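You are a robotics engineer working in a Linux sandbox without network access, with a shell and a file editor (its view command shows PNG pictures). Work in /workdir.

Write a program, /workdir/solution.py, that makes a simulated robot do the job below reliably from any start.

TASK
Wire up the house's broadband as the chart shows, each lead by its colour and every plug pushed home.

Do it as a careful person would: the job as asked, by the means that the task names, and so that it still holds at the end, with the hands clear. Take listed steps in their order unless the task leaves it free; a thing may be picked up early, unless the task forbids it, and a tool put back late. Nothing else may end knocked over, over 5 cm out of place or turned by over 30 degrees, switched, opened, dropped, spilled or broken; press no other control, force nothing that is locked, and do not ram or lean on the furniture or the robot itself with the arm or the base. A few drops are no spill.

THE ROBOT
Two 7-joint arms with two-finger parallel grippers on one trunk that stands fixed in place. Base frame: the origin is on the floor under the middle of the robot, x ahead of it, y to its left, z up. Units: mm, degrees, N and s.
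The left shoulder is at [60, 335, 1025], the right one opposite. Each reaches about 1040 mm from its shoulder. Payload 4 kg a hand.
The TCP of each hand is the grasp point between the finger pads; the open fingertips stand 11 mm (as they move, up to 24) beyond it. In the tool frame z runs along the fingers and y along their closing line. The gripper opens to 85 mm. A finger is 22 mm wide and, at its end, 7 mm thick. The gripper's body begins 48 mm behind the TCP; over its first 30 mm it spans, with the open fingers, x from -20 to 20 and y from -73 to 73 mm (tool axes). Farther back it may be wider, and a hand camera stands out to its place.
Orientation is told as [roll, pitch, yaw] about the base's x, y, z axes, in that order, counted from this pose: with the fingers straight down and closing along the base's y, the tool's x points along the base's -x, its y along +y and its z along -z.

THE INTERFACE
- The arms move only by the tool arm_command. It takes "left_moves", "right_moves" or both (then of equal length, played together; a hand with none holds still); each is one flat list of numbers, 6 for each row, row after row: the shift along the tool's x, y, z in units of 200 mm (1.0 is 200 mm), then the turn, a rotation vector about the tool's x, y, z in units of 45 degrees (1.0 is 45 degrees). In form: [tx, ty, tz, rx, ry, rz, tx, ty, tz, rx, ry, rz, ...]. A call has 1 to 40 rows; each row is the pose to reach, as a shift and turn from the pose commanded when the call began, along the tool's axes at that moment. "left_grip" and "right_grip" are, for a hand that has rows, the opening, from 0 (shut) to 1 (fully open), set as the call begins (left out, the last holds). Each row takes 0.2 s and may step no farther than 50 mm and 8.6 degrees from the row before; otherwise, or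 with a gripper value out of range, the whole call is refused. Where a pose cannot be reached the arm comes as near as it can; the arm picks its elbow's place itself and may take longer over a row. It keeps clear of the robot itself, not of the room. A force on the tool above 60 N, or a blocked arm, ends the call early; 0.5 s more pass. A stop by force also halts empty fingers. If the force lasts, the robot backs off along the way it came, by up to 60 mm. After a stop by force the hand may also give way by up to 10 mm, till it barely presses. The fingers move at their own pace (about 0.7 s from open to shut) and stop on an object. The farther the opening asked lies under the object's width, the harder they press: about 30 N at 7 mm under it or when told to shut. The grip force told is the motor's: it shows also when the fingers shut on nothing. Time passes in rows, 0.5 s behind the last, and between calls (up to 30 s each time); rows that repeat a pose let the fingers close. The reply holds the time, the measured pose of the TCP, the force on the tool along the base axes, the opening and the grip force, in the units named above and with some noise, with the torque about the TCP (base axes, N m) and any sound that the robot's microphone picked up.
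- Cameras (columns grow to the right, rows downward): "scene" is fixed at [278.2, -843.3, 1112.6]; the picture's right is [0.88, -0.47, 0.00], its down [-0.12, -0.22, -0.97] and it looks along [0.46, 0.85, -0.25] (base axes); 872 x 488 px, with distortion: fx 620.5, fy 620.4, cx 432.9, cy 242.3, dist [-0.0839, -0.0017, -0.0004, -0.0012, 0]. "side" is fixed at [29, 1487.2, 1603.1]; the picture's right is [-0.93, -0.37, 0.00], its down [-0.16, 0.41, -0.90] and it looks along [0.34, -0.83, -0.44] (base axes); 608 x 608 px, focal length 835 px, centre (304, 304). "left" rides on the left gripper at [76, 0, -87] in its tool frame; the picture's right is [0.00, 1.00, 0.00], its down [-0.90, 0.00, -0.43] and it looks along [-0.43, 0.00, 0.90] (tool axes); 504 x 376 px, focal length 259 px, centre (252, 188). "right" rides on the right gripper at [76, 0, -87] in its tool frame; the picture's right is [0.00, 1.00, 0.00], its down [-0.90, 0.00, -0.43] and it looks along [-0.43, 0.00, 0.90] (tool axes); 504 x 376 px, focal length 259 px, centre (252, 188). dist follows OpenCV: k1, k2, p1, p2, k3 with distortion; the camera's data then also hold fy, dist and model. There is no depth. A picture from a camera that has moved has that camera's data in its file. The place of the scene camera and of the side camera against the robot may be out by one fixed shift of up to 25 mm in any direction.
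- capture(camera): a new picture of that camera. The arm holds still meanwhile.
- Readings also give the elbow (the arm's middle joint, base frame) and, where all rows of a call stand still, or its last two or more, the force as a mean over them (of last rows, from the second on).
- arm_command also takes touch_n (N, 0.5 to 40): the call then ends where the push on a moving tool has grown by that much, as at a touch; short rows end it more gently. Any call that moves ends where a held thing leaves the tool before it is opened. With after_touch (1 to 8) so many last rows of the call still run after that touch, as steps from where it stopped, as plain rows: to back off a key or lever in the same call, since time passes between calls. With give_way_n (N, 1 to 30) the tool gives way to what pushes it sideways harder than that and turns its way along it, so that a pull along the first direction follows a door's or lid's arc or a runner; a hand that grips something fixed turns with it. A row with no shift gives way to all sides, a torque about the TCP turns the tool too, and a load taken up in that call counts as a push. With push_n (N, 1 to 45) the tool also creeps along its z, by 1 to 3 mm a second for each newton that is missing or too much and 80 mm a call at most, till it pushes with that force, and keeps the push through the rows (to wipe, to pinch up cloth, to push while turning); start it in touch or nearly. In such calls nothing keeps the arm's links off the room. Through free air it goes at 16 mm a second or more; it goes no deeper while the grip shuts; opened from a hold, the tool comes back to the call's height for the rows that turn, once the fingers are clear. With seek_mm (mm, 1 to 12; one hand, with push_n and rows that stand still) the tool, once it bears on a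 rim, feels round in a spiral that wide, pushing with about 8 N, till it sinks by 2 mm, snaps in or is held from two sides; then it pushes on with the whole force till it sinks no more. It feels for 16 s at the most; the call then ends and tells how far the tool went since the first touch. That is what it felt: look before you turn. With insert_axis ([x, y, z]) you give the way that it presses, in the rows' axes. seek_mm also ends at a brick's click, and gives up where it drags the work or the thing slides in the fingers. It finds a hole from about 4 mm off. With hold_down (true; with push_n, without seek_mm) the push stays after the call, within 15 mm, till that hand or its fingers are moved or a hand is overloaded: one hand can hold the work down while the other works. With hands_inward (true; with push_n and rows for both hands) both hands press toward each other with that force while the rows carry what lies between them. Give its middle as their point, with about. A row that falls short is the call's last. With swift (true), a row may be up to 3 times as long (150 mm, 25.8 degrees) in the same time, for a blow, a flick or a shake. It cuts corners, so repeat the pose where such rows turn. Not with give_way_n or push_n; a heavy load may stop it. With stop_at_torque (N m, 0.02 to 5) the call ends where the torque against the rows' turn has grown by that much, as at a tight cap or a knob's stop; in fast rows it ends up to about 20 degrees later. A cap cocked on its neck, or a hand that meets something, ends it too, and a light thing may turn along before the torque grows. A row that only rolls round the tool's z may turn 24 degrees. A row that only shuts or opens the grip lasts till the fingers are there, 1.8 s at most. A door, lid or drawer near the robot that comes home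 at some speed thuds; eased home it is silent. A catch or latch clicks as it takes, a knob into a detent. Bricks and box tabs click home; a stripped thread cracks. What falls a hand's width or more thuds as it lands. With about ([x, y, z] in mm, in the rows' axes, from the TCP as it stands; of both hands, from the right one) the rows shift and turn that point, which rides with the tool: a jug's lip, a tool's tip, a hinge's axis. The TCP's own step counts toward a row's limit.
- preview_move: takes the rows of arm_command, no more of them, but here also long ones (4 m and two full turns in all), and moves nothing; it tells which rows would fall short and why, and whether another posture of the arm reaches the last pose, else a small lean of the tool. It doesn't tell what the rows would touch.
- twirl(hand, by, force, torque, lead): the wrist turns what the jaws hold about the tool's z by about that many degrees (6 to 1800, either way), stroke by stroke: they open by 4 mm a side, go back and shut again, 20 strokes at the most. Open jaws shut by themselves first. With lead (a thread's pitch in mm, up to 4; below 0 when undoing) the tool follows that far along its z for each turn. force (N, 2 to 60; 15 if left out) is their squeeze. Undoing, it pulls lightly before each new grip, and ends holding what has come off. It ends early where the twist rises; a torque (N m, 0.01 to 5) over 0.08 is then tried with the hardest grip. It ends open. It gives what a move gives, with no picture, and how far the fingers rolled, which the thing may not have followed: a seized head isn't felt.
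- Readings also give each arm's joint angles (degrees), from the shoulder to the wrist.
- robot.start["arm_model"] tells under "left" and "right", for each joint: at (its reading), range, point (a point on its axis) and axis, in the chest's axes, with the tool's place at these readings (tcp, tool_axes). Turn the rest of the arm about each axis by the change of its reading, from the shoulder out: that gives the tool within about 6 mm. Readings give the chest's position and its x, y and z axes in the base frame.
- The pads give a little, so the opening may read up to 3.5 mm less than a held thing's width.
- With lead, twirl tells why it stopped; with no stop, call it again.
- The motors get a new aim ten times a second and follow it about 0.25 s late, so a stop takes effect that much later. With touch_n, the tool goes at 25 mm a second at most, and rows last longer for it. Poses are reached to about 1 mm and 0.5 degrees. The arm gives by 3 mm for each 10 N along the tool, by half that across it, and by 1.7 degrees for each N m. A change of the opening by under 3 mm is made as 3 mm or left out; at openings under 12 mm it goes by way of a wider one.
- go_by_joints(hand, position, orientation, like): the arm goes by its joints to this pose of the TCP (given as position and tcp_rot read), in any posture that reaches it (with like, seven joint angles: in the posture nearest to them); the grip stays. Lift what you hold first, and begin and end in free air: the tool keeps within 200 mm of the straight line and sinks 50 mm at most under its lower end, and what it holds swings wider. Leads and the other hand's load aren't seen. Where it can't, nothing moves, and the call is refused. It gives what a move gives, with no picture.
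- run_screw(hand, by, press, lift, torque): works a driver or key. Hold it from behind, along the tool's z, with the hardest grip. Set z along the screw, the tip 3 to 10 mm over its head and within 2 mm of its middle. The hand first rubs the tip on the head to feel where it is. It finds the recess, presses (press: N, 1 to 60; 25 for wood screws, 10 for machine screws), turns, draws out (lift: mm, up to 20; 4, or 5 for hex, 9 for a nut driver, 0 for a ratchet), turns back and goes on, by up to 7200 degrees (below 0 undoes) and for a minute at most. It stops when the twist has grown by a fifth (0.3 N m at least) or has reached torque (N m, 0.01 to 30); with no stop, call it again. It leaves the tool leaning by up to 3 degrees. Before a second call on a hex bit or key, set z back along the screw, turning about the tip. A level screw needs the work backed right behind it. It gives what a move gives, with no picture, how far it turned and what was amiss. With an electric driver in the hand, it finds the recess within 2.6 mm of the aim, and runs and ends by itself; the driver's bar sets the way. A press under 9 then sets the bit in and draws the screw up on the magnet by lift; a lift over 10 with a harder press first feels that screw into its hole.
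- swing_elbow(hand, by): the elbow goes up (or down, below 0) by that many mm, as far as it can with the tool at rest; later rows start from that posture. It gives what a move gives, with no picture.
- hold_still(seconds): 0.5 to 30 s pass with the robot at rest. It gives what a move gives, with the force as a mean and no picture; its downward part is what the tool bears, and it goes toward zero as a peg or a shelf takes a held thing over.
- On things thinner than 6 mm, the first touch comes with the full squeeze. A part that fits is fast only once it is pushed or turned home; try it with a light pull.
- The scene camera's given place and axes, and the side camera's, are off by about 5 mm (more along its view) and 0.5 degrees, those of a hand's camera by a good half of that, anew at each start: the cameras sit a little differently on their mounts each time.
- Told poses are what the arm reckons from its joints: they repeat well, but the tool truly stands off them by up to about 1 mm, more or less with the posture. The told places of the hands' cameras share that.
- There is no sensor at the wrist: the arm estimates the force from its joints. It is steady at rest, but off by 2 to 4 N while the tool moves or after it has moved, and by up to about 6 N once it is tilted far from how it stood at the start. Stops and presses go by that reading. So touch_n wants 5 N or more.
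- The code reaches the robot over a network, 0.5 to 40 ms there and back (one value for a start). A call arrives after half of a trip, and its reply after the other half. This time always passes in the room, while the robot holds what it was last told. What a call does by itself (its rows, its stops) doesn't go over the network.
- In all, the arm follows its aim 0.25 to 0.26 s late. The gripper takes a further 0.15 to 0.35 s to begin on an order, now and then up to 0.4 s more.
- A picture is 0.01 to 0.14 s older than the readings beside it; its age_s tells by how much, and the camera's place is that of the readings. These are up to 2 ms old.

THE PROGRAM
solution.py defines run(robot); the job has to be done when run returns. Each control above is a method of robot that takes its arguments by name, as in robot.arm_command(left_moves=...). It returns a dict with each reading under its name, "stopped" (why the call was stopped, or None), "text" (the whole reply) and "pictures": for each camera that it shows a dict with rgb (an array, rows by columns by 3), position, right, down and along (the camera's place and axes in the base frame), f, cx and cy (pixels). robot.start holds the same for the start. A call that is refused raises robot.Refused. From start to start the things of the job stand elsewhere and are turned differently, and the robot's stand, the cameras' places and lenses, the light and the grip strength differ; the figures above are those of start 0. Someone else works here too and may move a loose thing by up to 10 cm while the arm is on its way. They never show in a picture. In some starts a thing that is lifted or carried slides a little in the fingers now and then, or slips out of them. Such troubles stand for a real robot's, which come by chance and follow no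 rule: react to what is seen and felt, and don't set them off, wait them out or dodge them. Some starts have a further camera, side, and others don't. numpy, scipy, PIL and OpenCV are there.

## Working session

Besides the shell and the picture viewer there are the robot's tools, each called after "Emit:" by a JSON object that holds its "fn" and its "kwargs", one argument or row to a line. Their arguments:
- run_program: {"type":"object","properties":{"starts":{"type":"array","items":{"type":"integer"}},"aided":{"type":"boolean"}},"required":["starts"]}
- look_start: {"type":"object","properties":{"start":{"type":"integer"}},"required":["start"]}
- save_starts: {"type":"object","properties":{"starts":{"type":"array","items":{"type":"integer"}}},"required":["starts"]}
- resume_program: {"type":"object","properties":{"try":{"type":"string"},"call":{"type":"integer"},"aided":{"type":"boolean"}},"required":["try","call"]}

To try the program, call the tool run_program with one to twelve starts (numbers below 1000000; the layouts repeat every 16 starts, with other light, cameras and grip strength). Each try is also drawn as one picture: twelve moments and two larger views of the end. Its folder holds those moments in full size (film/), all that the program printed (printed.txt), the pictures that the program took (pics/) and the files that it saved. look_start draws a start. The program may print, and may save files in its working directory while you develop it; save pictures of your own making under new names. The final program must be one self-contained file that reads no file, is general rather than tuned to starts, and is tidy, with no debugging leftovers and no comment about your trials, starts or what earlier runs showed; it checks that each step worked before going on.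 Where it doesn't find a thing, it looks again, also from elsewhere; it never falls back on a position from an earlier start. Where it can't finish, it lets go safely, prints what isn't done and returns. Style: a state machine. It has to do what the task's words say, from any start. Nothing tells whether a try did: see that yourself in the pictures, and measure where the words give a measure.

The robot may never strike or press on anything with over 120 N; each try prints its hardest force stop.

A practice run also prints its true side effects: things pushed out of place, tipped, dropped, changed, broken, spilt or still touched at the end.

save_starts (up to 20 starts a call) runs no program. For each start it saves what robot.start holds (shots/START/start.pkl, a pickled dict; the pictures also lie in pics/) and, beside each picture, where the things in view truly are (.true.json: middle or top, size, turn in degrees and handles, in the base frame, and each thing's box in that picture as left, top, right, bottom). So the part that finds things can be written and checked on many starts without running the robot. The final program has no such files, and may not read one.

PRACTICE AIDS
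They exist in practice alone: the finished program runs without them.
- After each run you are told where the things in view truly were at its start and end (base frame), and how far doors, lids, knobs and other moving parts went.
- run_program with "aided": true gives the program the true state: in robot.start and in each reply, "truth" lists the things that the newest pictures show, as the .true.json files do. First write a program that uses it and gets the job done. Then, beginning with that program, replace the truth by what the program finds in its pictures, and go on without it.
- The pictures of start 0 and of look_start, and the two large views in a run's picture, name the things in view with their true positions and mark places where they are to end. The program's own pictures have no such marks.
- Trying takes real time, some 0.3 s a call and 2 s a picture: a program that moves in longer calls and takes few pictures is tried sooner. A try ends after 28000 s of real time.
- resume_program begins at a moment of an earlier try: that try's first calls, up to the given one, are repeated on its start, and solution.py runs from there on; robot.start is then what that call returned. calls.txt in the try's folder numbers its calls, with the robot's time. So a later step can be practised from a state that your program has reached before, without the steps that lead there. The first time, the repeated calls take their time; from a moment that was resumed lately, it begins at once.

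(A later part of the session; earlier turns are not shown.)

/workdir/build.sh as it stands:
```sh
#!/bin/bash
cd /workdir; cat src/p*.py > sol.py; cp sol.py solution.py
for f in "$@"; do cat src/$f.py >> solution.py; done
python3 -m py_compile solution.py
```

View /workdir/view/a.png

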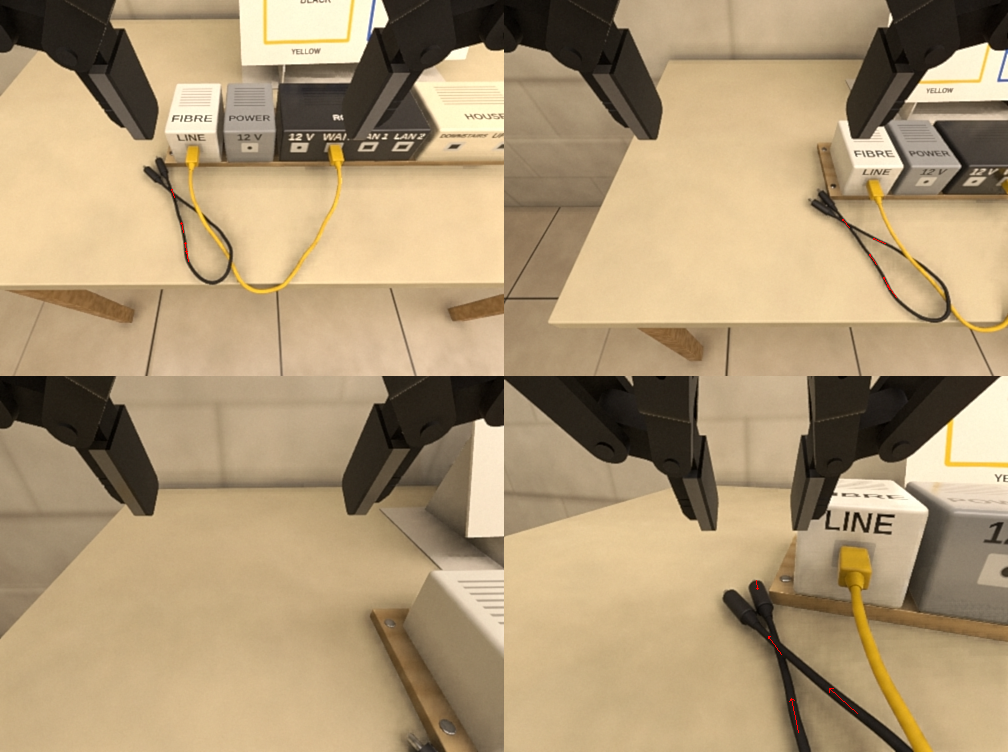

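```bash
cd /workdir && ./build.sh dev && wc -l src/*.py solution.py
```

```text
    71 src/dev.py
    26 src/exp1.py
    84 src/p1_base.py
   112 src/p2_board.py
   274 src/p3_plugs.py
   196 src/p4_hand.py
   154 src/p5_grasp.py
   454 src/p6_job.py
  1345 solution.py
  2716 total
```

```bash
cd /workdir && cat src/p6_job.py
```

```text
TRIES_PER_LEAD = 18
MOST_STEPS = 700
CARRY_HEIGHT = 76.0
CARRY_DEPTH = -48.0
CORNER_OFFSET = 345.0
MOST_PUSH = 52.0
# Where to try next, as (left, up), while a plug's nose meets the socket's rim.
PROBES = ((0, 0), (0, 2), (0, -2), (2, 0), (-2, 0), (0, 4), (0, -4))
# Ways to lay down a plug that didn't lie flat: (1 on its own side of its mate or -1 on the other, lean).
TURNOVERS = ((1, 0), (-1, 0), (1, 55), (1, -55))


class State(Enum):
    """Each state is the Job method of the same name, which returns the next state."""
    READY = auto()
    CALIBRATE = auto()
    READ_CHART = auto()
    SURVEY = auto()
    PLAN = auto()
    INSPECT = auto()
    FIND_CABLE = auto()
    GRASP = auto()
    CARRY = auto()
    INSERT = auto()
    SET_DOWN = auto()
    RELEASE = auto()
    RECOVER = auto()
    VERIFY = auto()
    FINISH = auto()
    DONE = auto()


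class Job:
    def __init__(self, robot):
        self.robot = robot
        self.wiring = None          # colour -> its two sockets
        self.seated = set()         # sockets whose plug is home
        self.hands = [Hand(robot, "right", self.seated), Hand(robot, "left", self.seated)]
        self.hand = self.hands[0]
        self.tries = Counter()      # by colour
        self.turnovers = Counter()  # by socket
        self.misses = []            # (place, hold) of the grasps that failed since a lead was last moved
        self.lead = None            # the colour being worked on
        self.sights, self.plugs = [], []
        self.plug = self.mate = self.socket = self.grasp_plan = self.held = None
        self.only_move = False      # the plug is to be laid down, not plugged in
        self.retaken = False        # the last plug was laid down because it had slid

    def run(self):
        state = State.READY
        for _ in range(MOST_STEPS):
            try:
                state = getattr(self, state.name.lower())()
            except (Setback, self.robot.Refused) as setback:
                print(f"{state.name.lower()} ({self.lead}): {setback}")
                state = self.after_setback(state)
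            if state is State.DONE:
                return
        self.finish()

    def after_setback(self, state):
        if state is State.FINISH:
            return State.DONE
        if state in (State.READY, State.CALIBRATE, State.READ_CHART, State.SURVEY, State.RECOVER, State.VERIFY):
            self.tries[None] += 1
        if self.tries[None] > 8:
            return State.FINISH
        if self.wiring is None:
            return state
        if state is State.INSPECT:
            self.misses += [(self.plug.centre, hold) for hold in HOLDS]
        if state is State.GRASP:
            self.misses.append((self.grasp_plan.plug.centre, self.grasp_plan.hold))
        if state in (State.SET_DOWN, State.RECOVER):
            self.held = None
        return State.RECOVER

    def open_sockets(self, colour):
        return [socket for socket in self.wiring[colour] if socket not in self.seated]

    def hand_for(self, colour):
        return self.hands[int(SOCKET_OFFSETS[self.wiring[colour]].mean() > 0)]

    def rise(self, hand):
        """The pose straight above the hand from which it clears the boxes."""
        table = hand.board.table if hand.board else TABLE_GUESS
        return hand.pose.shifted(max(table + SAFE_HEIGHT - hand.pose.position[2], 0.0) * UP)

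    def use(self, hand):
        """Work with this hand, the other waiting at its home."""
        for other in self.hands:
            if other is not hand and np.linalg.norm(other.pose.position - other.home.position) > 30:
                other.move(self.rise(other), other.home, within=30)
        self.hand = hand
        return hand

    def ready(self):
        for hand in self.hands:
            hand.take_posture()
        return State.CALIBRATE

    def calibrate(self):
        """Each hand finds the board, then sees its sockets from all sides to learn how its camera sits."""
        for hand in self.hands:
            side = self.use(hand).side
            for x, y, z, pitch in ((560, 60, 950, -25), (520, 0, 980, -25), (580, 130, 940, -35), (480, 60, 1000, -15)):
                hand.move(Pose(np.array([x, y * side, z], float), 0, pitch), opening=FULL_OPENING, within=30)
                view = hand.view()
                hand.board, hand.sightings = find_board(view), []
                if hand.board and hand.learn_board(view, 5) >= 3:
                    break
            else:
                raise Setback(f"the {hand.name} camera doesn't find the sockets")
            for offset, distance, yaw, pitch, lean in ((40, 170, 0, -45, 0), (30, 190, 35, -20, 0), (120, 190, -35, -20, 0),
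                                                       (150, 200, 0, -12, 20), (140, 190, 0, -25, -20)):
                poses = (looking(hand.board.place(0, (offset + out) * side, SOCKET_HEIGHT), distance, yaw * side, pitch, lean * side)
                         for out in (0, 40, 80, 120))
                for pose in itertools.islice(filter(hand.reaches, poses), 1):
                    hand.move(pose, within=30)
                    hand.learn_board(hand.view(), 7)
            if len(hand.sightings) < 15:
                raise Setback(f"the {hand.name} camera saw too few sockets")
        return State.READ_CHART

    def read_chart(self):
        for hand, (depth, offset, height, pitch) in itertools.product(
                self.hands[::-1], ((-90, 20, 215, -58), (-130, 90, 240, -55), (-60, -30, 200, -62))):
            pose = Pose(hand.board.place(depth, offset * hand.side, height), hand.board.yaw, pitch)
            self.use(hand).move(pose, within=30)
            self.wiring = read_chart(hand.sight())
            if self.wiring:
                for colour, sockets in self.wiring.items():
                    print(f"{colour}: " + " to ".join(SOCKET_NAMES[socket] for socket in sockets))
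                return State.SURVEY
        raise Setback("the chart can't be made out")

    def viewpoints(self, hand):
        """Poses that overlook the hand's half of the table: two usual ones, then further ones."""
        board, side = hand.board, hand.side
        middle = Pose(board.place(-170, 140 * side, 260), board.yaw, -8)
        further = [looking(board.place(depth, offset * side, 0), 300, yaw * side, pitch) for depth, offset, yaw, pitch in (
            (160, 400, 0, -28), (0, 520, 25, -20), (-90, 330, -50, -10), (-70, 120, -40, -12), (-90, 250, 50, -10), (-120, 0, 0, -5))]
        return [middle, hand.home] + [pose for pose in further if hand.reaches(pose)]

    def survey(self):
        """Find the loose plugs of the lead in hand, or else of all leads that the next hand serves."""
        waiting = [colour for colour in self.wiring
                   if self.open_sockets(colour) and self.tries[colour] < TRIES_PER_LEAD]
        if not waiting:
            return State.VERIFY
        waiting.sort(key=lambda colour: (colour != self.lead, self.hand_for(colour) is not self.hand))
        own = self.hand_for(waiting[0])
        leads = waiting[:1] if self.lead in waiting else [colour for colour in waiting if self.hand_for(colour) is own]
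        found = {colour: [] for colour in leads}
        for hand in sorted(self.hands, key=lambda hand: hand is not own):
            sights = []
            for pose in self.viewpoints(self.use(hand)):
                hand.move(self.rise(hand), pose, opening=FULL_OPENING, within=30)
                sights.append(hand.sight())
                low, high = hand.board.middle[:2] + [[-215, -660], [340, 660]]
                for colour in leads:
                    seen = sorted(found[colour] + find_plugs(sights[-1], colour, low, high), key=lambda plug: -plug.quality)
                    found[colour] = [plug for rank, plug in enumerate(seen)
                                     if all(np.linalg.norm(plug.centre - other.centre) > 20 for other in seen[:rank])]
                clear = [sum(plug.quality > 0.66 for plug in found[colour]) >= len(self.open_sockets(colour)) for colour in leads]
                if len(sights) >= 2 and all(clear):
                    break
            if hand is own or any(found.values()):
                self.sights = sights
            if any(found.values()):
                break
        self.lead = self.first_lead(found)
        self.plugs = found[self.lead]
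        return State.PLAN

    def first_lead(self, found):
        """The lead to wire next: the one with the freest way to the front; of two that touch, the inner one."""
        board = self.hand.board

        def way_to_go(colour):
            if not found[colour]:
                return np.inf
            depth, offset, _ = board.local(np.mean([plug.points([-115, 0, 0]) for plug in found[colour][:2]], axis=0))
            return depth + 1.5 * max(abs(offset), CORNER_OFFSET * (depth > 0))

        if any(touching(sight, *pair) for sight in self.sights for pair in itertools.combinations(found, 2)):
            return min(found, key=lambda colour: np.ptp(SOCKET_OFFSETS[self.wiring[colour]]))
        return min(found, key=way_to_go)

    def untried(self, plug, holds=HOLDS):
        """The holds that haven't yet failed on the plug where it lies."""
        failed = [hold for place, hold in self.misses if np.linalg.norm(place - plug.centre) < 15]
        return [hold for hold in holds if hold not in failed]

    def plan(self):
        """Choose a plug and its socket. The inner plug goes first, to the far socket, so that the lead doesn't cross itself."""
        board, side = self.hand.board, self.hand_for(self.lead).side
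        self.tries[self.lead] += 1
        sockets = sorted(self.open_sockets(self.lead), key=lambda socket: side * SOCKET_OFFSETS[socket])
        plugs = sorted(self.plugs[:len(sockets)], key=lambda plug: side * board.local(plug.centre)[1])
        seated = [board.socket(socket) for socket in self.wiring[self.lead] if socket in self.seated]
        self.socket = sockets[0]
        for plug, hand in itertools.product(plugs + self.plugs[len(sockets):], sorted(self.hands, key=lambda hand: hand.side != side)):
            self.grasp_plan = plan_grasp(hand, plug, self.untried(plug))
            if self.grasp_plan:
                self.plug, self.only_move = plug, plug is not plugs[0] and not seated
                self.mate = next(iter(seated + [other.centre for other in plugs if other is not plug]), None)
                self.use(hand)
                return State.INSPECT
        self.mate = next(iter(seated + [plug.centre for plug in plugs]), None)
        return State.FIND_CABLE

    def inspect(self):
        """Look at the plug from aside and from just above it, and settle on a grasp."""
        hand, table, first = self.hand, self.hand.board.table, self.grasp_plan
        aside = [looking(self.plug.centre, 200, first.pose.yaw + swing, min(first.pose.pitch, -12) + dip)
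                 for dip in (0, -8) for swing in (25 * hand.side, -25 * hand.side, 0)]
        start = next((pose for pose in aside if hand.fits(pose, WIDE.opening, 12)), first.hover.shifted(70 * UP))
        hand.move(start.shifted(max(table + SAFE_HEIGHT - start.position[2], 0) * UP), start, opening=WIDE.opening)
        sights = [hand.sight()]
        near = find_plugs(sights[0], self.lead, self.plug.centre[:2] - 25, self.plug.centre[:2] + 25)
        if not near:
            raise Setback("the plug is no longer where it was seen")
        plug = min(near, key=lambda other: np.linalg.norm(other.centre - self.plug.centre))
        self.approach(plan_grasp(hand, replace(plug, roll=0.0), [WIDE, NARROW]) or first)
        sights.append(hand.sight())
        plug = fit_plug(sights, plug, lying(table, 4))
        if plug.quality < 0.65:
            raise Setback("the two views of the plug don't agree")
        if plug.lowest() < table + 1.2 and abs(plug.pitch) < 2.5 and (self.lead == ROUND_COLOUR or abs(wrap(plug.roll, 180)) < 12):
            plug = fit_plug(sights[1:], plug, lying_flat(table), rounds=((3.5, 0.4),))
        holds = self.untried(plug)
        self.grasp_plan = plan_grasp(hand, plug, holds, sights) or plan_grasp(hand, plug, holds)
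        if self.grasp_plan is None:
            raise Setback("there is no room to take the plug")
        return State.GRASP

    def find_cable(self):
        """With no plug to be had, find a stretch of its cable to pull it out by."""
        hand = self.use(self.hand_for(self.lead))
        near = self.plugs[0].centre if self.plugs else hand.board.place(-170, 250 * hand.side, 0)

        def best_grasp(sights, reach):
            stretches = sorted((stretch for sight in sights for stretch in find_stretches(sight, self.lead, near, reach)),
                               key=lambda stretch: np.linalg.norm(stretch[0] - near))
            ends = (Plug(self.lead, middle - BY_CABLE.along * heading(yaw) + 4 * UP, yaw) for middle, yaw in stretches)
            plans = (plan_grasp(hand, end, self.untried(end, [BY_CABLE])) for end in ends)
            return next(filter(None, plans), None)

        self.grasp_plan = best_grasp(self.sights, 150 if self.plugs else 400)
        if self.grasp_plan is None:
            self.tries[self.lead] += 4
            self.misses = []
            raise Setback("neither a plug nor its cable can be had")
        self.approach(self.grasp_plan)
        self.grasp_plan = best_grasp([hand.sight()], 150 if self.plugs else 400) or self.grasp_plan
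        return State.GRASP

    def approach(self, grasp):
        """Hover over a grasp; from afar or with much turning, by way of the height that clears the boxes."""
        hand, here = self.hand, self.hand.pose
        steps = (here.toward(grasp.hover, share) for share in (0.2, 0.4, 0.6, 0.8))
        direct = all(hand.fits(pose, WIDE.opening) for pose in steps) and np.linalg.norm(here.position - grasp.hover.position) < 150
        by_way_of = [] if direct else [self.rise(hand), grasp.pose.shifted(SAFE_HEIGHT * UP)]
        hand.move(*by_way_of, grasp.hover, opening=grasp.hold.opening)

    def grasp(self):
        hand, grasp = self.hand, self.grasp_plan
        self.approach(grasp)
        hand.move(grasp.pose, stride=5, touch_n=6, within=2.5)
        hand.settle(grasp.pose, 1.0)
        hand.grip(0)
        tilted = max(abs(grasp.plug.pitch), abs(wrap(grasp.plug.roll, 90)) / 2) > 6
        least, most = (1.2, 10.5) if grasp.hold.by_lead else (11.5, 14.5 if self.lead == ROUND_COLOUR else 21.5 if tilted else 17.5)
        if not least < hand.opening < most:
            raise Setback(f"the fingers shut to {hand.opening:.1f} mm, which isn't the plug's width")
        pose = hand.pose
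        self.held = Held(grasp, pose.local(grasp.plug.centre) * [1, 0, 1],
                         pose.pitch - grasp.plug.pitch * (-1 if grasp.backward else 1), hand.opening)
        return State.CARRY if self.held.insertable and hand.reaches(self.seat()) and not self.only_move else State.SET_DOWN

    def seat(self):
        """The hand's pose at which the held plug is home."""
        board = self.hand.board
        return self.held.pose(board.socket(self.socket) - BODY_HALF[0] * board.inward, board.yaw)

    def still_held(self):
        return self.held is not None and self.hand.opening > 0.6 * self.held.width

    def check_grip(self):
        if not self.still_held():
            raise Setback("the plug has left the fingers")

    def bring(self, goal):
        """Take the held plug round the end of the boxes and over the other leads, and lower it to the goal.

        Beside the boxes it stays low, as a loop that is pushed back from above flips over.
        """
        hand, board, held = self.hand, self.hand.board, self.held
        here = hand.pose
        depth, offset, height = board.local(here.points(held.centre))
        goal_offset = board.local(goal.points(held.centre))[1]

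        def at(*place):
            return placing(held.centre, board.place(*place), goal.yaw, goal.pitch)

        def clear(start, end):
            return all(hand.fits(start.toward(end, share), round(held.width)) for share in np.linspace(0, 1, 9))

        path = [here.shifted(max(CARRY_HEIGHT - height, 0) * UP)]
        if depth > 0 or abs(offset) > CORNER_OFFSET - 30:
            corner = np.sign(offset) * max(abs(offset), CORNER_OFFSET * (depth > 0))
            for lift in (16, 45, BOX_HEIGHT + 20):
                path = [here.shifted(lift * UP), at(CARRY_DEPTH, corner, height + lift)]
                if clear(*path):
                    break
            if abs(goal_offset) < abs(corner) - 60:
                path.append(at(CARRY_DEPTH, corner - 60 * np.sign(corner), max(height + lift, CARRY_HEIGHT)))
        if abs(goal_offset) < CORNER_OFFSET - 30 or abs(offset) < CORNER_OFFSET - 30:
            path.append(goal.shifted(max(CARRY_HEIGHT - board.local(goal.points(held.centre))[2], 0) * UP))
        # A lead that is held somewhere along its length may come taut, so that move ends at a light pull.
        hand.move(*path, goal, stride=22, swing=6, **({"touch_n": 9} if held.grasp.hold is BY_CABLE else {}))
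        self.check_grip()

    def carry(self):
        """Bring the plug before its socket and see that it still sits in the fingers as it was taken."""
        hand, board, held = self.hand, self.hand.board, self.held
        before = board.place(CARRY_DEPTH - 4, SOCKET_OFFSETS[self.socket], 36)
        shows = [placing(held.centre, before, board.yaw, pitch) for pitch in (-10, -18, held.pitch)]
        self.bring(next(filter(hand.reaches, shows), shows[-1]))
        expected = held.plug(hand.pose)
        seen = measure_held(hand.sight(), expected)
        shift = hand.pose.local(seen.centre) - held.centre
        log("HELD", self.lead, shift, round(seen.pitch - expected.pitch, 1), round(seen.quality, 2))
        slid = max(np.hypot(shift[0], shift[2]) / 2.6, abs(seen.pitch - expected.pitch) / (9 if self.lead == ROUND_COLOUR else 5.5))
        self.retaken = seen.quality < 0.6 or slid > (2 if self.retaken else 1)
        if self.retaken:
            raise Setback("the plug has slid in the fingers")
        return State.INSERT

    def insert(self):
        """Feel the nose into the socket, then push in small steps till the plug snaps home."""
        hand, board, seat, nose = self.hand, self.hand.board, self.seat(), nose_length(self.lead)

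        def short():
            return (seat.position - hand.pose.position) @ board.inward

        for left, up in PROBES:
            before = seat.shifted(left * board.left + up * UP - (nose + 5) * board.inward)
            hand.move(before, stride=8)
            hand.settle(before)
            self.check_grip()
            rest = hand.reading("force")
            hand.press(13 * board.inward, rows=5)
            log("INS", self.lead, left, up, "short", round(short(), 1), hand.reading("force") - rest)
            if hand.heard_snap or short() < nose - 2.5:
                break
        else:
            raise Setback("the plug doesn't enter its socket")
        for _ in range(16):
            if hand.heard_snap:
                self.seated.add(self.socket)
                log("HOME", self.lead, "short", round(short(), 1), hand.strain)
                return State.RELEASE
            if (rest - hand.reading("force")) @ board.inward > MOST_PUSH or short() < -5:
                break
            hand.press(3 * board.inward)
        raise Setback("the plug doesn't snap home")

    def set_down(self):
        """Lay the plug before the boxes, pointing at them and well apart from its mate, to be taken afresh.

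        The lead keeps its bend, so parting its ends lays the loop flat and turns a plug off its side.
        """
        hand, board, held = self.hand, self.hand.board, self.held
        way, lean = 1, 0
        if held.askew:
            first = int(len(self.open_sockets(self.lead)) == 1)
            way, lean = TURNOVERS[(first + self.turnovers[self.socket]) % len(TURNOVERS)]
            self.turnovers[self.socket] += 1
        wish = SOCKET_OFFSETS[self.socket]
        if self.mate is not None:
            own, mates = board.local([held.grasp.plug.centre, self.mate])[:, 1]
            wish = mates + way * np.sign(own - mates) * (190 if held.askew else 130)
        spot = free_spot(hand, self.sights, self.lead, wish, self.mate)
        yaw = np.copysign(YAW_LIMIT - 5, hand.pose.yaw) if held.grasp.backward else board.yaw
        self.bring(held.pose(spot + 30 * UP, yaw))
        if lean:
            hand.move(held.pose(spot + 30 * UP, yaw, lean), stride=20)
        hand.press(-30 * UP, rows=8, touch_n=6)
        return State.RELEASE

    def release(self):
        hand = self.hand
        hand.ease()
        hand.grip(26)
        self.held, self.misses = None, []
        hand.move(hand.pose.shifted(-25 * hand.pose.rotation[:, 2]), stride=12, within=10)
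        return State.SURVEY

    def recover(self):
        """Get clear after a setback. A plug that is still held is laid down first."""
        hand = self.hand
        hand.ease()
        if self.still_held():
            depth = hand.board.local(hand.pose.points(self.held.centre))[0]
            if CARRY_DEPTH + 5 < depth < 0:
                hand.move(hand.pose.shifted((CARRY_DEPTH - depth) * hand.board.inward), stride=5, within=10)
            return State.SET_DOWN
        self.held = None
        hand.grip(max(hand.opening + 8, 26) if hand.opening < 60 else None)
        hand.move(self.rise(hand), stride=20, within=20)
        return State.SURVEY

    def verify(self):
        """Look at every plug that was pushed home; one that isn't in its socket is done again."""
        missing = set()
        for hand in sorted(self.hands, key=lambda hand: hand is not self.hand):
            board = self.use(hand).board
            for colour, sockets in self.wiring.items():
                for socket in self.seated.intersection(sockets if self.hand_for(colour) is hand else ()):
                    target = board.socket(socket) - 35 * board.inward
                    hand.move(self.rise(hand), looking(target, 210, board.yaw, -10), opening=FULL_OPENING, within=30)
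                    sight = hand.sight()
                    boot = grid(board.socket(socket), np.arange(-44.0, -27.0), board.inward, np.arange(-1.0, 1.1), board.left)
                    share = (sight.view.sample(sight.colours[colour], boot) > 0.4).mean()
                    log("VERIFY", colour, socket, round(share, 2))
                    if share < 0.6:
                        print(f"no {colour} plug shows in {SOCKET_NAMES[socket]}")
                        missing.add(socket)
                        self.tries[colour] += 1
        self.seated.difference_update(missing)
        return State.SURVEY if missing else State.FINISH

    def finish(self):
        for colour, sockets in (self.wiring or {}).items():
            for socket in self.open_sockets(colour):
                print(f"not done: the {colour} plug isn't home in {SOCKET_NAMES[socket]}")
        if not self.wiring:
            print("not done: nothing is wired, as the board or the chart couldn't be made out")
        elif len(self.seated) == len(SOCKET_NAMES):
            print("all plugs are home")
        for hand in self.hands:
            if hand.opening < 20:
                hand.ease()
                hand.grip(26)
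            hand.move(self.rise(hand), hand.home, within=60)
        return State.DONE


def run(robot):
    Job(robot).run()
```

```bash
cd /workdir && cat src/p1_base.py src/p2_board.py src/p4_hand.py
```

```text
"""Wire up the broadband board as its chart shows.

Each hand calibrates its camera on the row of sockets, then serves the leads on its side: find a
plug, grip it, measure how it sits in the fingers, carry it to its socket and push till it snaps.
Units are mm, degrees and N, in the robot's base frame unless a name says otherwise.
"""
import itertools
from collections import Counter
from dataclasses import dataclass, replace
from enum import Enum, auto
from functools import lru_cache

import cv2
import numpy as np
from scipy.optimize import least_squares
from scipy.spatial.transform import Rotation

# The board. Offsets run from the middle of the socket row toward the robot's left.
SOCKET_NAMES = ("LINE", "POWER 12 V", "ROUTER 12 V", "WAN", "LAN 1", "LAN 2", "DOWNSTAIRS", "UPSTAIRS")
SOCKET_OFFSETS = np.array([225.0, 144.5, 72.0, 22.0, -28.0, -78.0, -153.0, -225.0])
ROUND_SOCKETS = (1, 2)
SQUARE_SOCKETS = (0, 3, 4, 5, 6, 7)
SOCKET_HEIGHT = 48.0
BOX_HEIGHT = 82.0
BOX_DEPTH = 105.0
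BOX_HALF_LENGTH = 262.0
BOARD_HALF_LENGTH = 280.0
BOARD_HEIGHT = 12.0
TABLE_GUESS = 740.0

UP = np.array([0.0, 0.0, 1.0])
FINGERS_DOWN = np.diag([-1.0, 1.0, -1.0])


def turn(roll, pitch, yaw):
    return Rotation.from_euler("xyz", [roll, pitch, yaw], degrees=True).as_matrix()


def heading(yaw):
    return np.array([np.cos(np.radians(yaw)), np.sin(np.radians(yaw)), 0.0])


def wrap(angle, period=360.0):
    return (angle + period / 2) % period - period / 2


def step(value, low, high):
    return np.clip((value - low) / (high - low), 0.0, 1.0)


class View:
    """A hand camera's picture, with the camera's place corrected by its mounting error."""

    def __init__(self, picture, mount=np.zeros(6)):
        self.picture = picture
        told = np.stack([picture["right"], picture["down"], picture["along"]], axis=1)
        self.position = np.asarray(picture["position"]) + told @ mount[:3]
        self.axes = told @ Rotation.from_rotvec(mount[3:], degrees=True).as_matrix()
        self.focal = picture["f"]
        self.centre = np.array([picture["cx"], picture["cy"]]) - 0.5
        self.rgb = picture["rgb"]

    def project(self, points):
        local = (np.asarray(points) - self.position) @ self.axes
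        return self.centre + self.focal * local[..., :2] / np.maximum(local[..., 2:], 1.0)

    def at_height(self, pixels, z):
        flat = (np.asarray(pixels, float) - self.centre) / self.focal
        rays = flat @ self.axes[:, :2].T + self.axes[:, 2]
        return self.position + rays * (z - self.position[2]) / np.minimum(rays[..., 2:], -1e-3)

    def sample(self, image, points, border=0.0):
        """The image's values where a 2-d grid of points shows."""
        pixels = self.project(points).astype(np.float32)
        return cv2.remap(image, pixels[..., 0], pixels[..., 1], cv2.INTER_LINEAR,
                         borderMode=cv2.BORDER_CONSTANT, borderValue=border)

    def grey(self):
        return self.rgb.astype(np.float32).mean(axis=2)


def grid(origin, rows, row_axis, columns, column_axis):
    return (np.asarray(origin, float) + np.multiply.outer(rows, row_axis)[:, None]
            + np.multiply.outer(columns, column_axis)[None])


@dataclass
class Board:
    """The row of sockets: its middle, and the yaw of the way into them."""
    middle: np.ndarray
    yaw: float

    @property
    def inward(self):
        return heading(self.yaw)

    @property
    def left(self):
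        return heading(self.yaw + 90)

    @property
    def table(self):
        return self.middle[2] - SOCKET_HEIGHT

    def socket(self, index):
        return self.middle + np.multiply.outer(SOCKET_OFFSETS[index], self.left)

    def place(self, depth, offset, height):
        """The point so far behind the boxes' face, left of their middle and above the table."""
        return self.middle + depth * self.inward + offset * self.left + (height - SOCKET_HEIGHT) * UP

    def local(self, points):
        """The reverse of place."""
        return (np.asarray(points) - self.middle) @ turn(0, 0, self.yaw) + SOCKET_HEIGHT * UP

    def open_table(self, points):
        """Whether the points lie over the table before or beside the board."""
        depth, offset, _ = np.moveaxis(self.local(points), -1, 0)
        return (depth > -170) & (abs(offset) < 620) & (depth < np.where(abs(offset) < BOARD_HALF_LENGTH + 10, -10, 280))


def match_socket(view, grey, board, index, reach):
    """Match quality and pixel of a socket's dark hole, sought within reach of its expected place."""
    pitch = 0.25
    down, across = np.arange(-36, 37) * pitch, np.arange(-45, 46) * pitch
    if index in ROUND_SOCKETS:
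        frame = np.hypot(down[:, None], across[None]) > 3.6
    else:
        frame = (abs(down[:, None]) > 5.0) | (abs(across[None]) > 7.0)
    centre = board.socket(index)
    blur = max(0.6, np.linalg.norm(centre - view.position) / view.focal)
    template = cv2.GaussianBlur(frame.astype(np.float32), (0, 0), blur / pitch)
    margin = int(reach / pitch)
    rows, columns = np.arange(-36 - margin, 37 + margin) * pitch, np.arange(-45 - margin, 46 + margin) * pitch
    patch = view.sample(grey, grid(centre, rows, UP, columns, board.left))
    scores = cv2.matchTemplate(patch, template, cv2.TM_CCOEFF_NORMED)
    _, best, _, (column, row) = cv2.minMaxLoc(scores)
    if not (0 < row < 2 * margin and 0 < column < 2 * margin):
        return 0.0, None
    shift = []
    for place, (before, after) in ((row, scores[[row - 1, row + 1], column]),
                                   (column, scores[row, [column - 1, column + 1]])):
        shift.append((place - margin + 0.5 * (after - before) / max(2 * best - before - after, 1e-6)) * pitch)
    return best, view.project(centre + shift[0] * UP + shift[1] * board.left)


def sight_sockets(view, board, reach, quality=0.88):
    """(picture, socket, pixel) for each socket that shows clearly."""
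    grey = view.grey()
    size = np.array(grey.shape[::-1])
    sightings = []
    for index in range(len(SOCKET_OFFSETS)):
        expected = view.project(board.socket(index))
        if np.all(expected > 12) and np.all(expected < size - 12):
            score, pixel = match_socket(view, grey, board, index, reach)
            if score > quality:
                sightings.append((view.picture, index, pixel))
    return sightings


def find_board(view):
    """Search a picture for the row of dark holes; None if it doesn't show."""
    shade = np.log(view.grey() + 8)
    holes = np.clip(cv2.GaussianBlur(shade, (0, 0), 3.5) - cv2.GaussianBlur(shade, (0, 0), 1.3), -0.1, 0.2)
    start = np.array([0.0, 0.0, TABLE_GUESS + SOCKET_HEIGHT])
    depths, offsets = np.arange(500, 900, 1.5), np.arange(-250, 250, 1.5)
    guesses = []
    for yaw in np.arange(-20, 20.1, 0.75):
        left = heading(yaw + 90)
        places = grid(start, depths, heading(yaw), offsets, left)
        total = sum(view.sample(holes, places + offset * left) for offset in SOCKET_OFFSETS)
        peaks = np.argwhere((total == cv2.dilate(total, np.ones((7, 7)))) & (total > 0.7 * total.max()))
        guesses += [(total[row, column], Board(places[row, column], yaw)) for row, column in peaks]
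    guesses.sort(key=lambda guess: -guess[0])
    counted = [(len(sight_sockets(view, board, 5.0, 0.8)), board) for _, board in guesses[:20]]
    count, board = max(counted, key=lambda pair: pair[0], default=(0, None))
    return board if count >= 6 else None


def adjust(sightings, board, mount):
    """The board's pose and the camera's mounting error that best explain the sighted sockets."""
    pictures = list({id(picture): picture for picture, _, _ in sightings}.values())
    seen = [[(index, pixel) for source, index, pixel in sightings if source is picture] for picture in pictures]
    seen = [(np.array([index for index, _ in pairs]), np.array([pixel for _, pixel in pairs])) for pairs in seen]

    def errors(values):
        trial = Board(values[:3], values[3])
        sways = values[10:].reshape(-1, 3)
        parts = [values[4:10] / [3, 3, 6, 0.35, 0.35, 0.35], [(trial.table - TABLE_GUESS) / 3], sways.ravel() / 0.25]
        for picture, (indices, pixels), sway in zip(pictures, seen, sways):
            miss = (View(picture, values[4:10]).project(trial.socket(indices) + sway) - pixels).ravel() / 0.25
            parts.append(miss / (1 + (miss / 3) ** 2) ** 0.25)
        return np.concatenate(parts)

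    values = least_squares(errors, np.r_[board.middle, board.yaw, mount, np.zeros(3 * len(pictures))]).x
    return Board(values[:3], values[3]), values[4:10]


FULL_OPENING = 85.0
CAMERA_IN_TOOL = np.array([76.0, 0.0, -87.0])
# Elbow out and wrist flipped: the hand can then yaw both ways without meeting a joint's end.
WORKING_POSTURE = [-68, 46, -97, 110, -116, -63, -47]
YAW_LIMIT = 105.0


class Setback(Exception):
    """A step didn't work; the message says what was seen or felt."""


@dataclass
class Pose:
    """A TCP pose: fingers down, then pitched (below 0: tips ahead), leant sideways and yawed."""
    position: np.ndarray
    yaw: float
    pitch: float
    lean: float = 0.0

    @property
    def angles(self):
        return np.array([self.yaw, self.lean, self.pitch])

    @property
    def rotation(self):
        return Rotation.from_euler("ZXY", self.angles, degrees=True).as_matrix() @ FINGERS_DOWN

    def points(self, local):
        return self.position + np.asarray(local) @ self.rotation.T

    def local(self, points):
        return (np.asarray(points) - self.position) @ self.rotation

    def shifted(self, shift):
        return replace(self, position=self.position + shift)

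    def toward(self, other, share):
        yaw, lean, pitch = self.angles + share * (other.angles - self.angles)
        return Pose(self.position + share * (other.position - self.position), yaw, pitch, lean)


def placing(local, target, yaw, pitch, lean=0.0):
    """The pose that brings a point of the tool frame to the target."""
    pose = Pose(np.zeros(3), yaw, pitch, lean)
    return pose.shifted(target - pose.points(local))


def looking(target, distance, yaw, pitch, lean=0.0):
    """The pose whose camera has the target at that distance, well clear of the fingers."""
    return placing(CAMERA_IN_TOOL + distance * np.array([-0.3, 0.0, 0.954]), target, yaw, pitch, lean)


@lru_cache
def hand_points(opening):
    """Points all over the gripper and its camera, in the tool frame."""
    parts = gripper_parts(opening) + [CAMERA_IN_TOOL + cuboid([-25, -22, -40], [28, 22, 8])]
    return np.vstack([(part[:, None] * share + part[None] * (1 - share)).reshape(-1, 3)
                      for part in parts for share in (0.25, 0.5)])


class Hand:
    """One arm with its gripper and camera, and the board as this arm reckons its place."""

    def __init__(self, robot, name, seated):
        self.robot, self.name, self.seated = robot, name, seated
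        self.side = 1 if name == "left" else -1
        self.reply = robot.start
        self.mount = np.zeros(6)
        self.board = None
        self.sightings = []
        self.strain = np.zeros(3)
        model = robot.start["arm_model"][name]
        shoulder, elbow, wrist = np.array(model["point"])[[1, 3, 5]]
        self.shoulder = shoulder + robot.start["chest position"]
        self.arm_length = np.linalg.norm(elbow - shoulder) + np.linalg.norm(wrist - elbow)
        self.hand_length = np.linalg.norm(model["tcp"] - wrist)

    def reading(self, what):
        return np.array(self.reply[f"{self.name}_{what}"], float)

    @property
    def opening(self):
        return float(self.reading("grip_width"))

    @property
    def pose(self):
        yaw, lean, pitch = Rotation.from_matrix(turn(*self.reading("tcp_rot"))).as_euler("ZXY", degrees=True)
        return Pose(self.reading("position"), yaw, pitch, lean)

    @property
    def home(self):
        """Where the hand waits, out of the other's way and overlooking its side of the table."""
        return Pose(np.array([520.0, 400.0 * self.side, 1020.0]), 0.0, -15.0)

    @property
    def heard_snap(self):
        return any(line.startswith("heard") and ("snap" in line or "click" in line)
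                   for line in self.reply["text"].splitlines())

    def reaches(self, pose):
        wrist = pose.points([0, 0, -self.hand_length])
        return abs(pose.yaw) <= YAW_LIMIT and np.linalg.norm(wrist - self.shoulder) < self.arm_length - 14

    def fits(self, pose, opening, margin=3.0):
        """Whether the hand reaches the pose and stays off the boxes, their board and the seated plugs there."""
        if not self.reaches(pose):
            return False
        depth, offset, height = self.board.local(pose.points(hand_points(opening))).T
        in_row = (depth > -margin + 1.5) & (depth < BOX_DEPTH + 10 + margin)
        in_boxes = (abs(offset) < BOX_HALF_LENGTH + margin) & (height < BOX_HEIGHT + margin)
        in_board = (abs(offset) < BOARD_HALF_LENGTH + margin) & (height < BOARD_HEIGHT + margin)
        at_plugs = offset[(depth > -50 - margin) & (depth < 0) & (height < SOCKET_HEIGHT + BODY_HALF[2] + margin)]
        return not (np.any(in_row & (in_boxes | in_board))
                    or any(np.any(abs(at_plugs - SOCKET_OFFSETS[socket]) < BODY_HALF[1] + margin) for socket in self.seated))

    def command(self, rows, opening=None, **options):
        """Play rows of (shift, rotation vector) in the tool's axes."""
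        options[f"{self.name}_moves"] = (np.asarray(rows) / [200, 200, 200, 45, 45, 45]).ravel().tolist()
        if opening is not None:
            options[f"{self.name}_grip"] = float(opening / FULL_OPENING)
        self.reply = self.robot.arm_command(**options)

    def move(self, *poses, stride=40.0, swing=7.5, within=9.0, **options):
        """Go through the poses, stride mm and swing degrees a row at the most."""
        self.ease()
        path = [self.pose]
        for pose in poses:
            start = path[-1]
            count = int(np.ceil(max(np.linalg.norm(pose.position - start.position) / stride,
                                    np.linalg.norm(pose.angles - start.angles) / swing, 1)))
            path += [start.toward(pose, row / count) for row in range(1, count + 1)]
        path = path[1:]
        while path:
            here = self.pose
            count = min(40, sum(1 for _ in itertools.takewhile(lambda pose: abs(pose.yaw - here.yaw) < 140, path)))
            rows, path = path[:count], path[count:]
            self.command([np.r_[here.local(pose.position),
                                Rotation.from_matrix(here.rotation.T @ pose.rotation).as_rotvec(degrees=True)]
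                          for pose in rows], **options)
            miss = np.linalg.norm(self.pose.position - rows[-1].position)
            if miss > within or np.abs(self.pose.angles - rows[-1].angles).max() > max(4.0, within / 2):
                raise Setback(f"the {self.name} hand stopped {miss:.0f} mm off its aim")

    def settle(self, pose, within=0.6):
        """Take out what a longer move has left over."""
        for _ in range(2):
            here = self.pose
            if np.linalg.norm(here.position - pose.position) > within or np.abs(here.angles - pose.angles).max() > 0.8:
                self.move(pose, stride=10)

    def press(self, shift, rows=1, **options):
        """Shift the commanded pose against a load, keeping count of how far the hand lags behind it."""
        before = self.pose
        local = np.asarray(shift) @ before.rotation
        self.command([np.r_[local * row / rows, 0, 0, 0] for row in range(1, rows + 1)], **options)
        lag = self.strain + shift - (self.pose.position - before.position)
        self.strain = np.zeros(3) if self.reply["stopped"] else lag

    def ease(self):
        """Take the load off by bringing the commanded pose back to where the hand is."""
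        if np.linalg.norm(self.strain) > 1.5:
            self.press(-self.strain, rows=2)
        self.strain = np.zeros(3)

    def grip(self, opening):
        self.command(np.zeros((2, 6)), opening)

    def take_posture(self):
        for x, y, z in ((520, 400, 1020), (560, 420, 1100), (480, 460, 1080), (600, 360, 1160), (440, 400, 1140)) * 2:
            position = np.array([x, y * self.side, z], float)
            try:
                self.reply = self.robot.go_by_joints(hand=self.name, position=position.tolist(),
                                                     orientation=[0, -15, 0], like=WORKING_POSTURE)
            except self.robot.Refused:
                self.move(replace(self.pose, position=position), within=200)
                continue
            if np.abs(self.reading("joint angles") - WORKING_POSTURE).max() < 50:
                return
        raise Setback(f"the {self.name} arm found no way into its working posture")

    def view(self):
        return View(self.robot.capture(camera=self.name)["pictures"][self.name], self.mount)

    def sight(self):
        pose = self.pose
        return Sight(self.view(), self.board, [pose.points(part) for part in gripper_parts(self.opening)])

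    def learn_board(self, view, reach):
        """Refine the board's pose and the camera's mount by this view; tells how many sockets showed."""
        seen = sight_sockets(view, self.board, reach)
        if seen:
            self.sightings += seen
            self.board, self.mount = adjust(self.sightings, self.board, self.mount)
        return len(seen)
```

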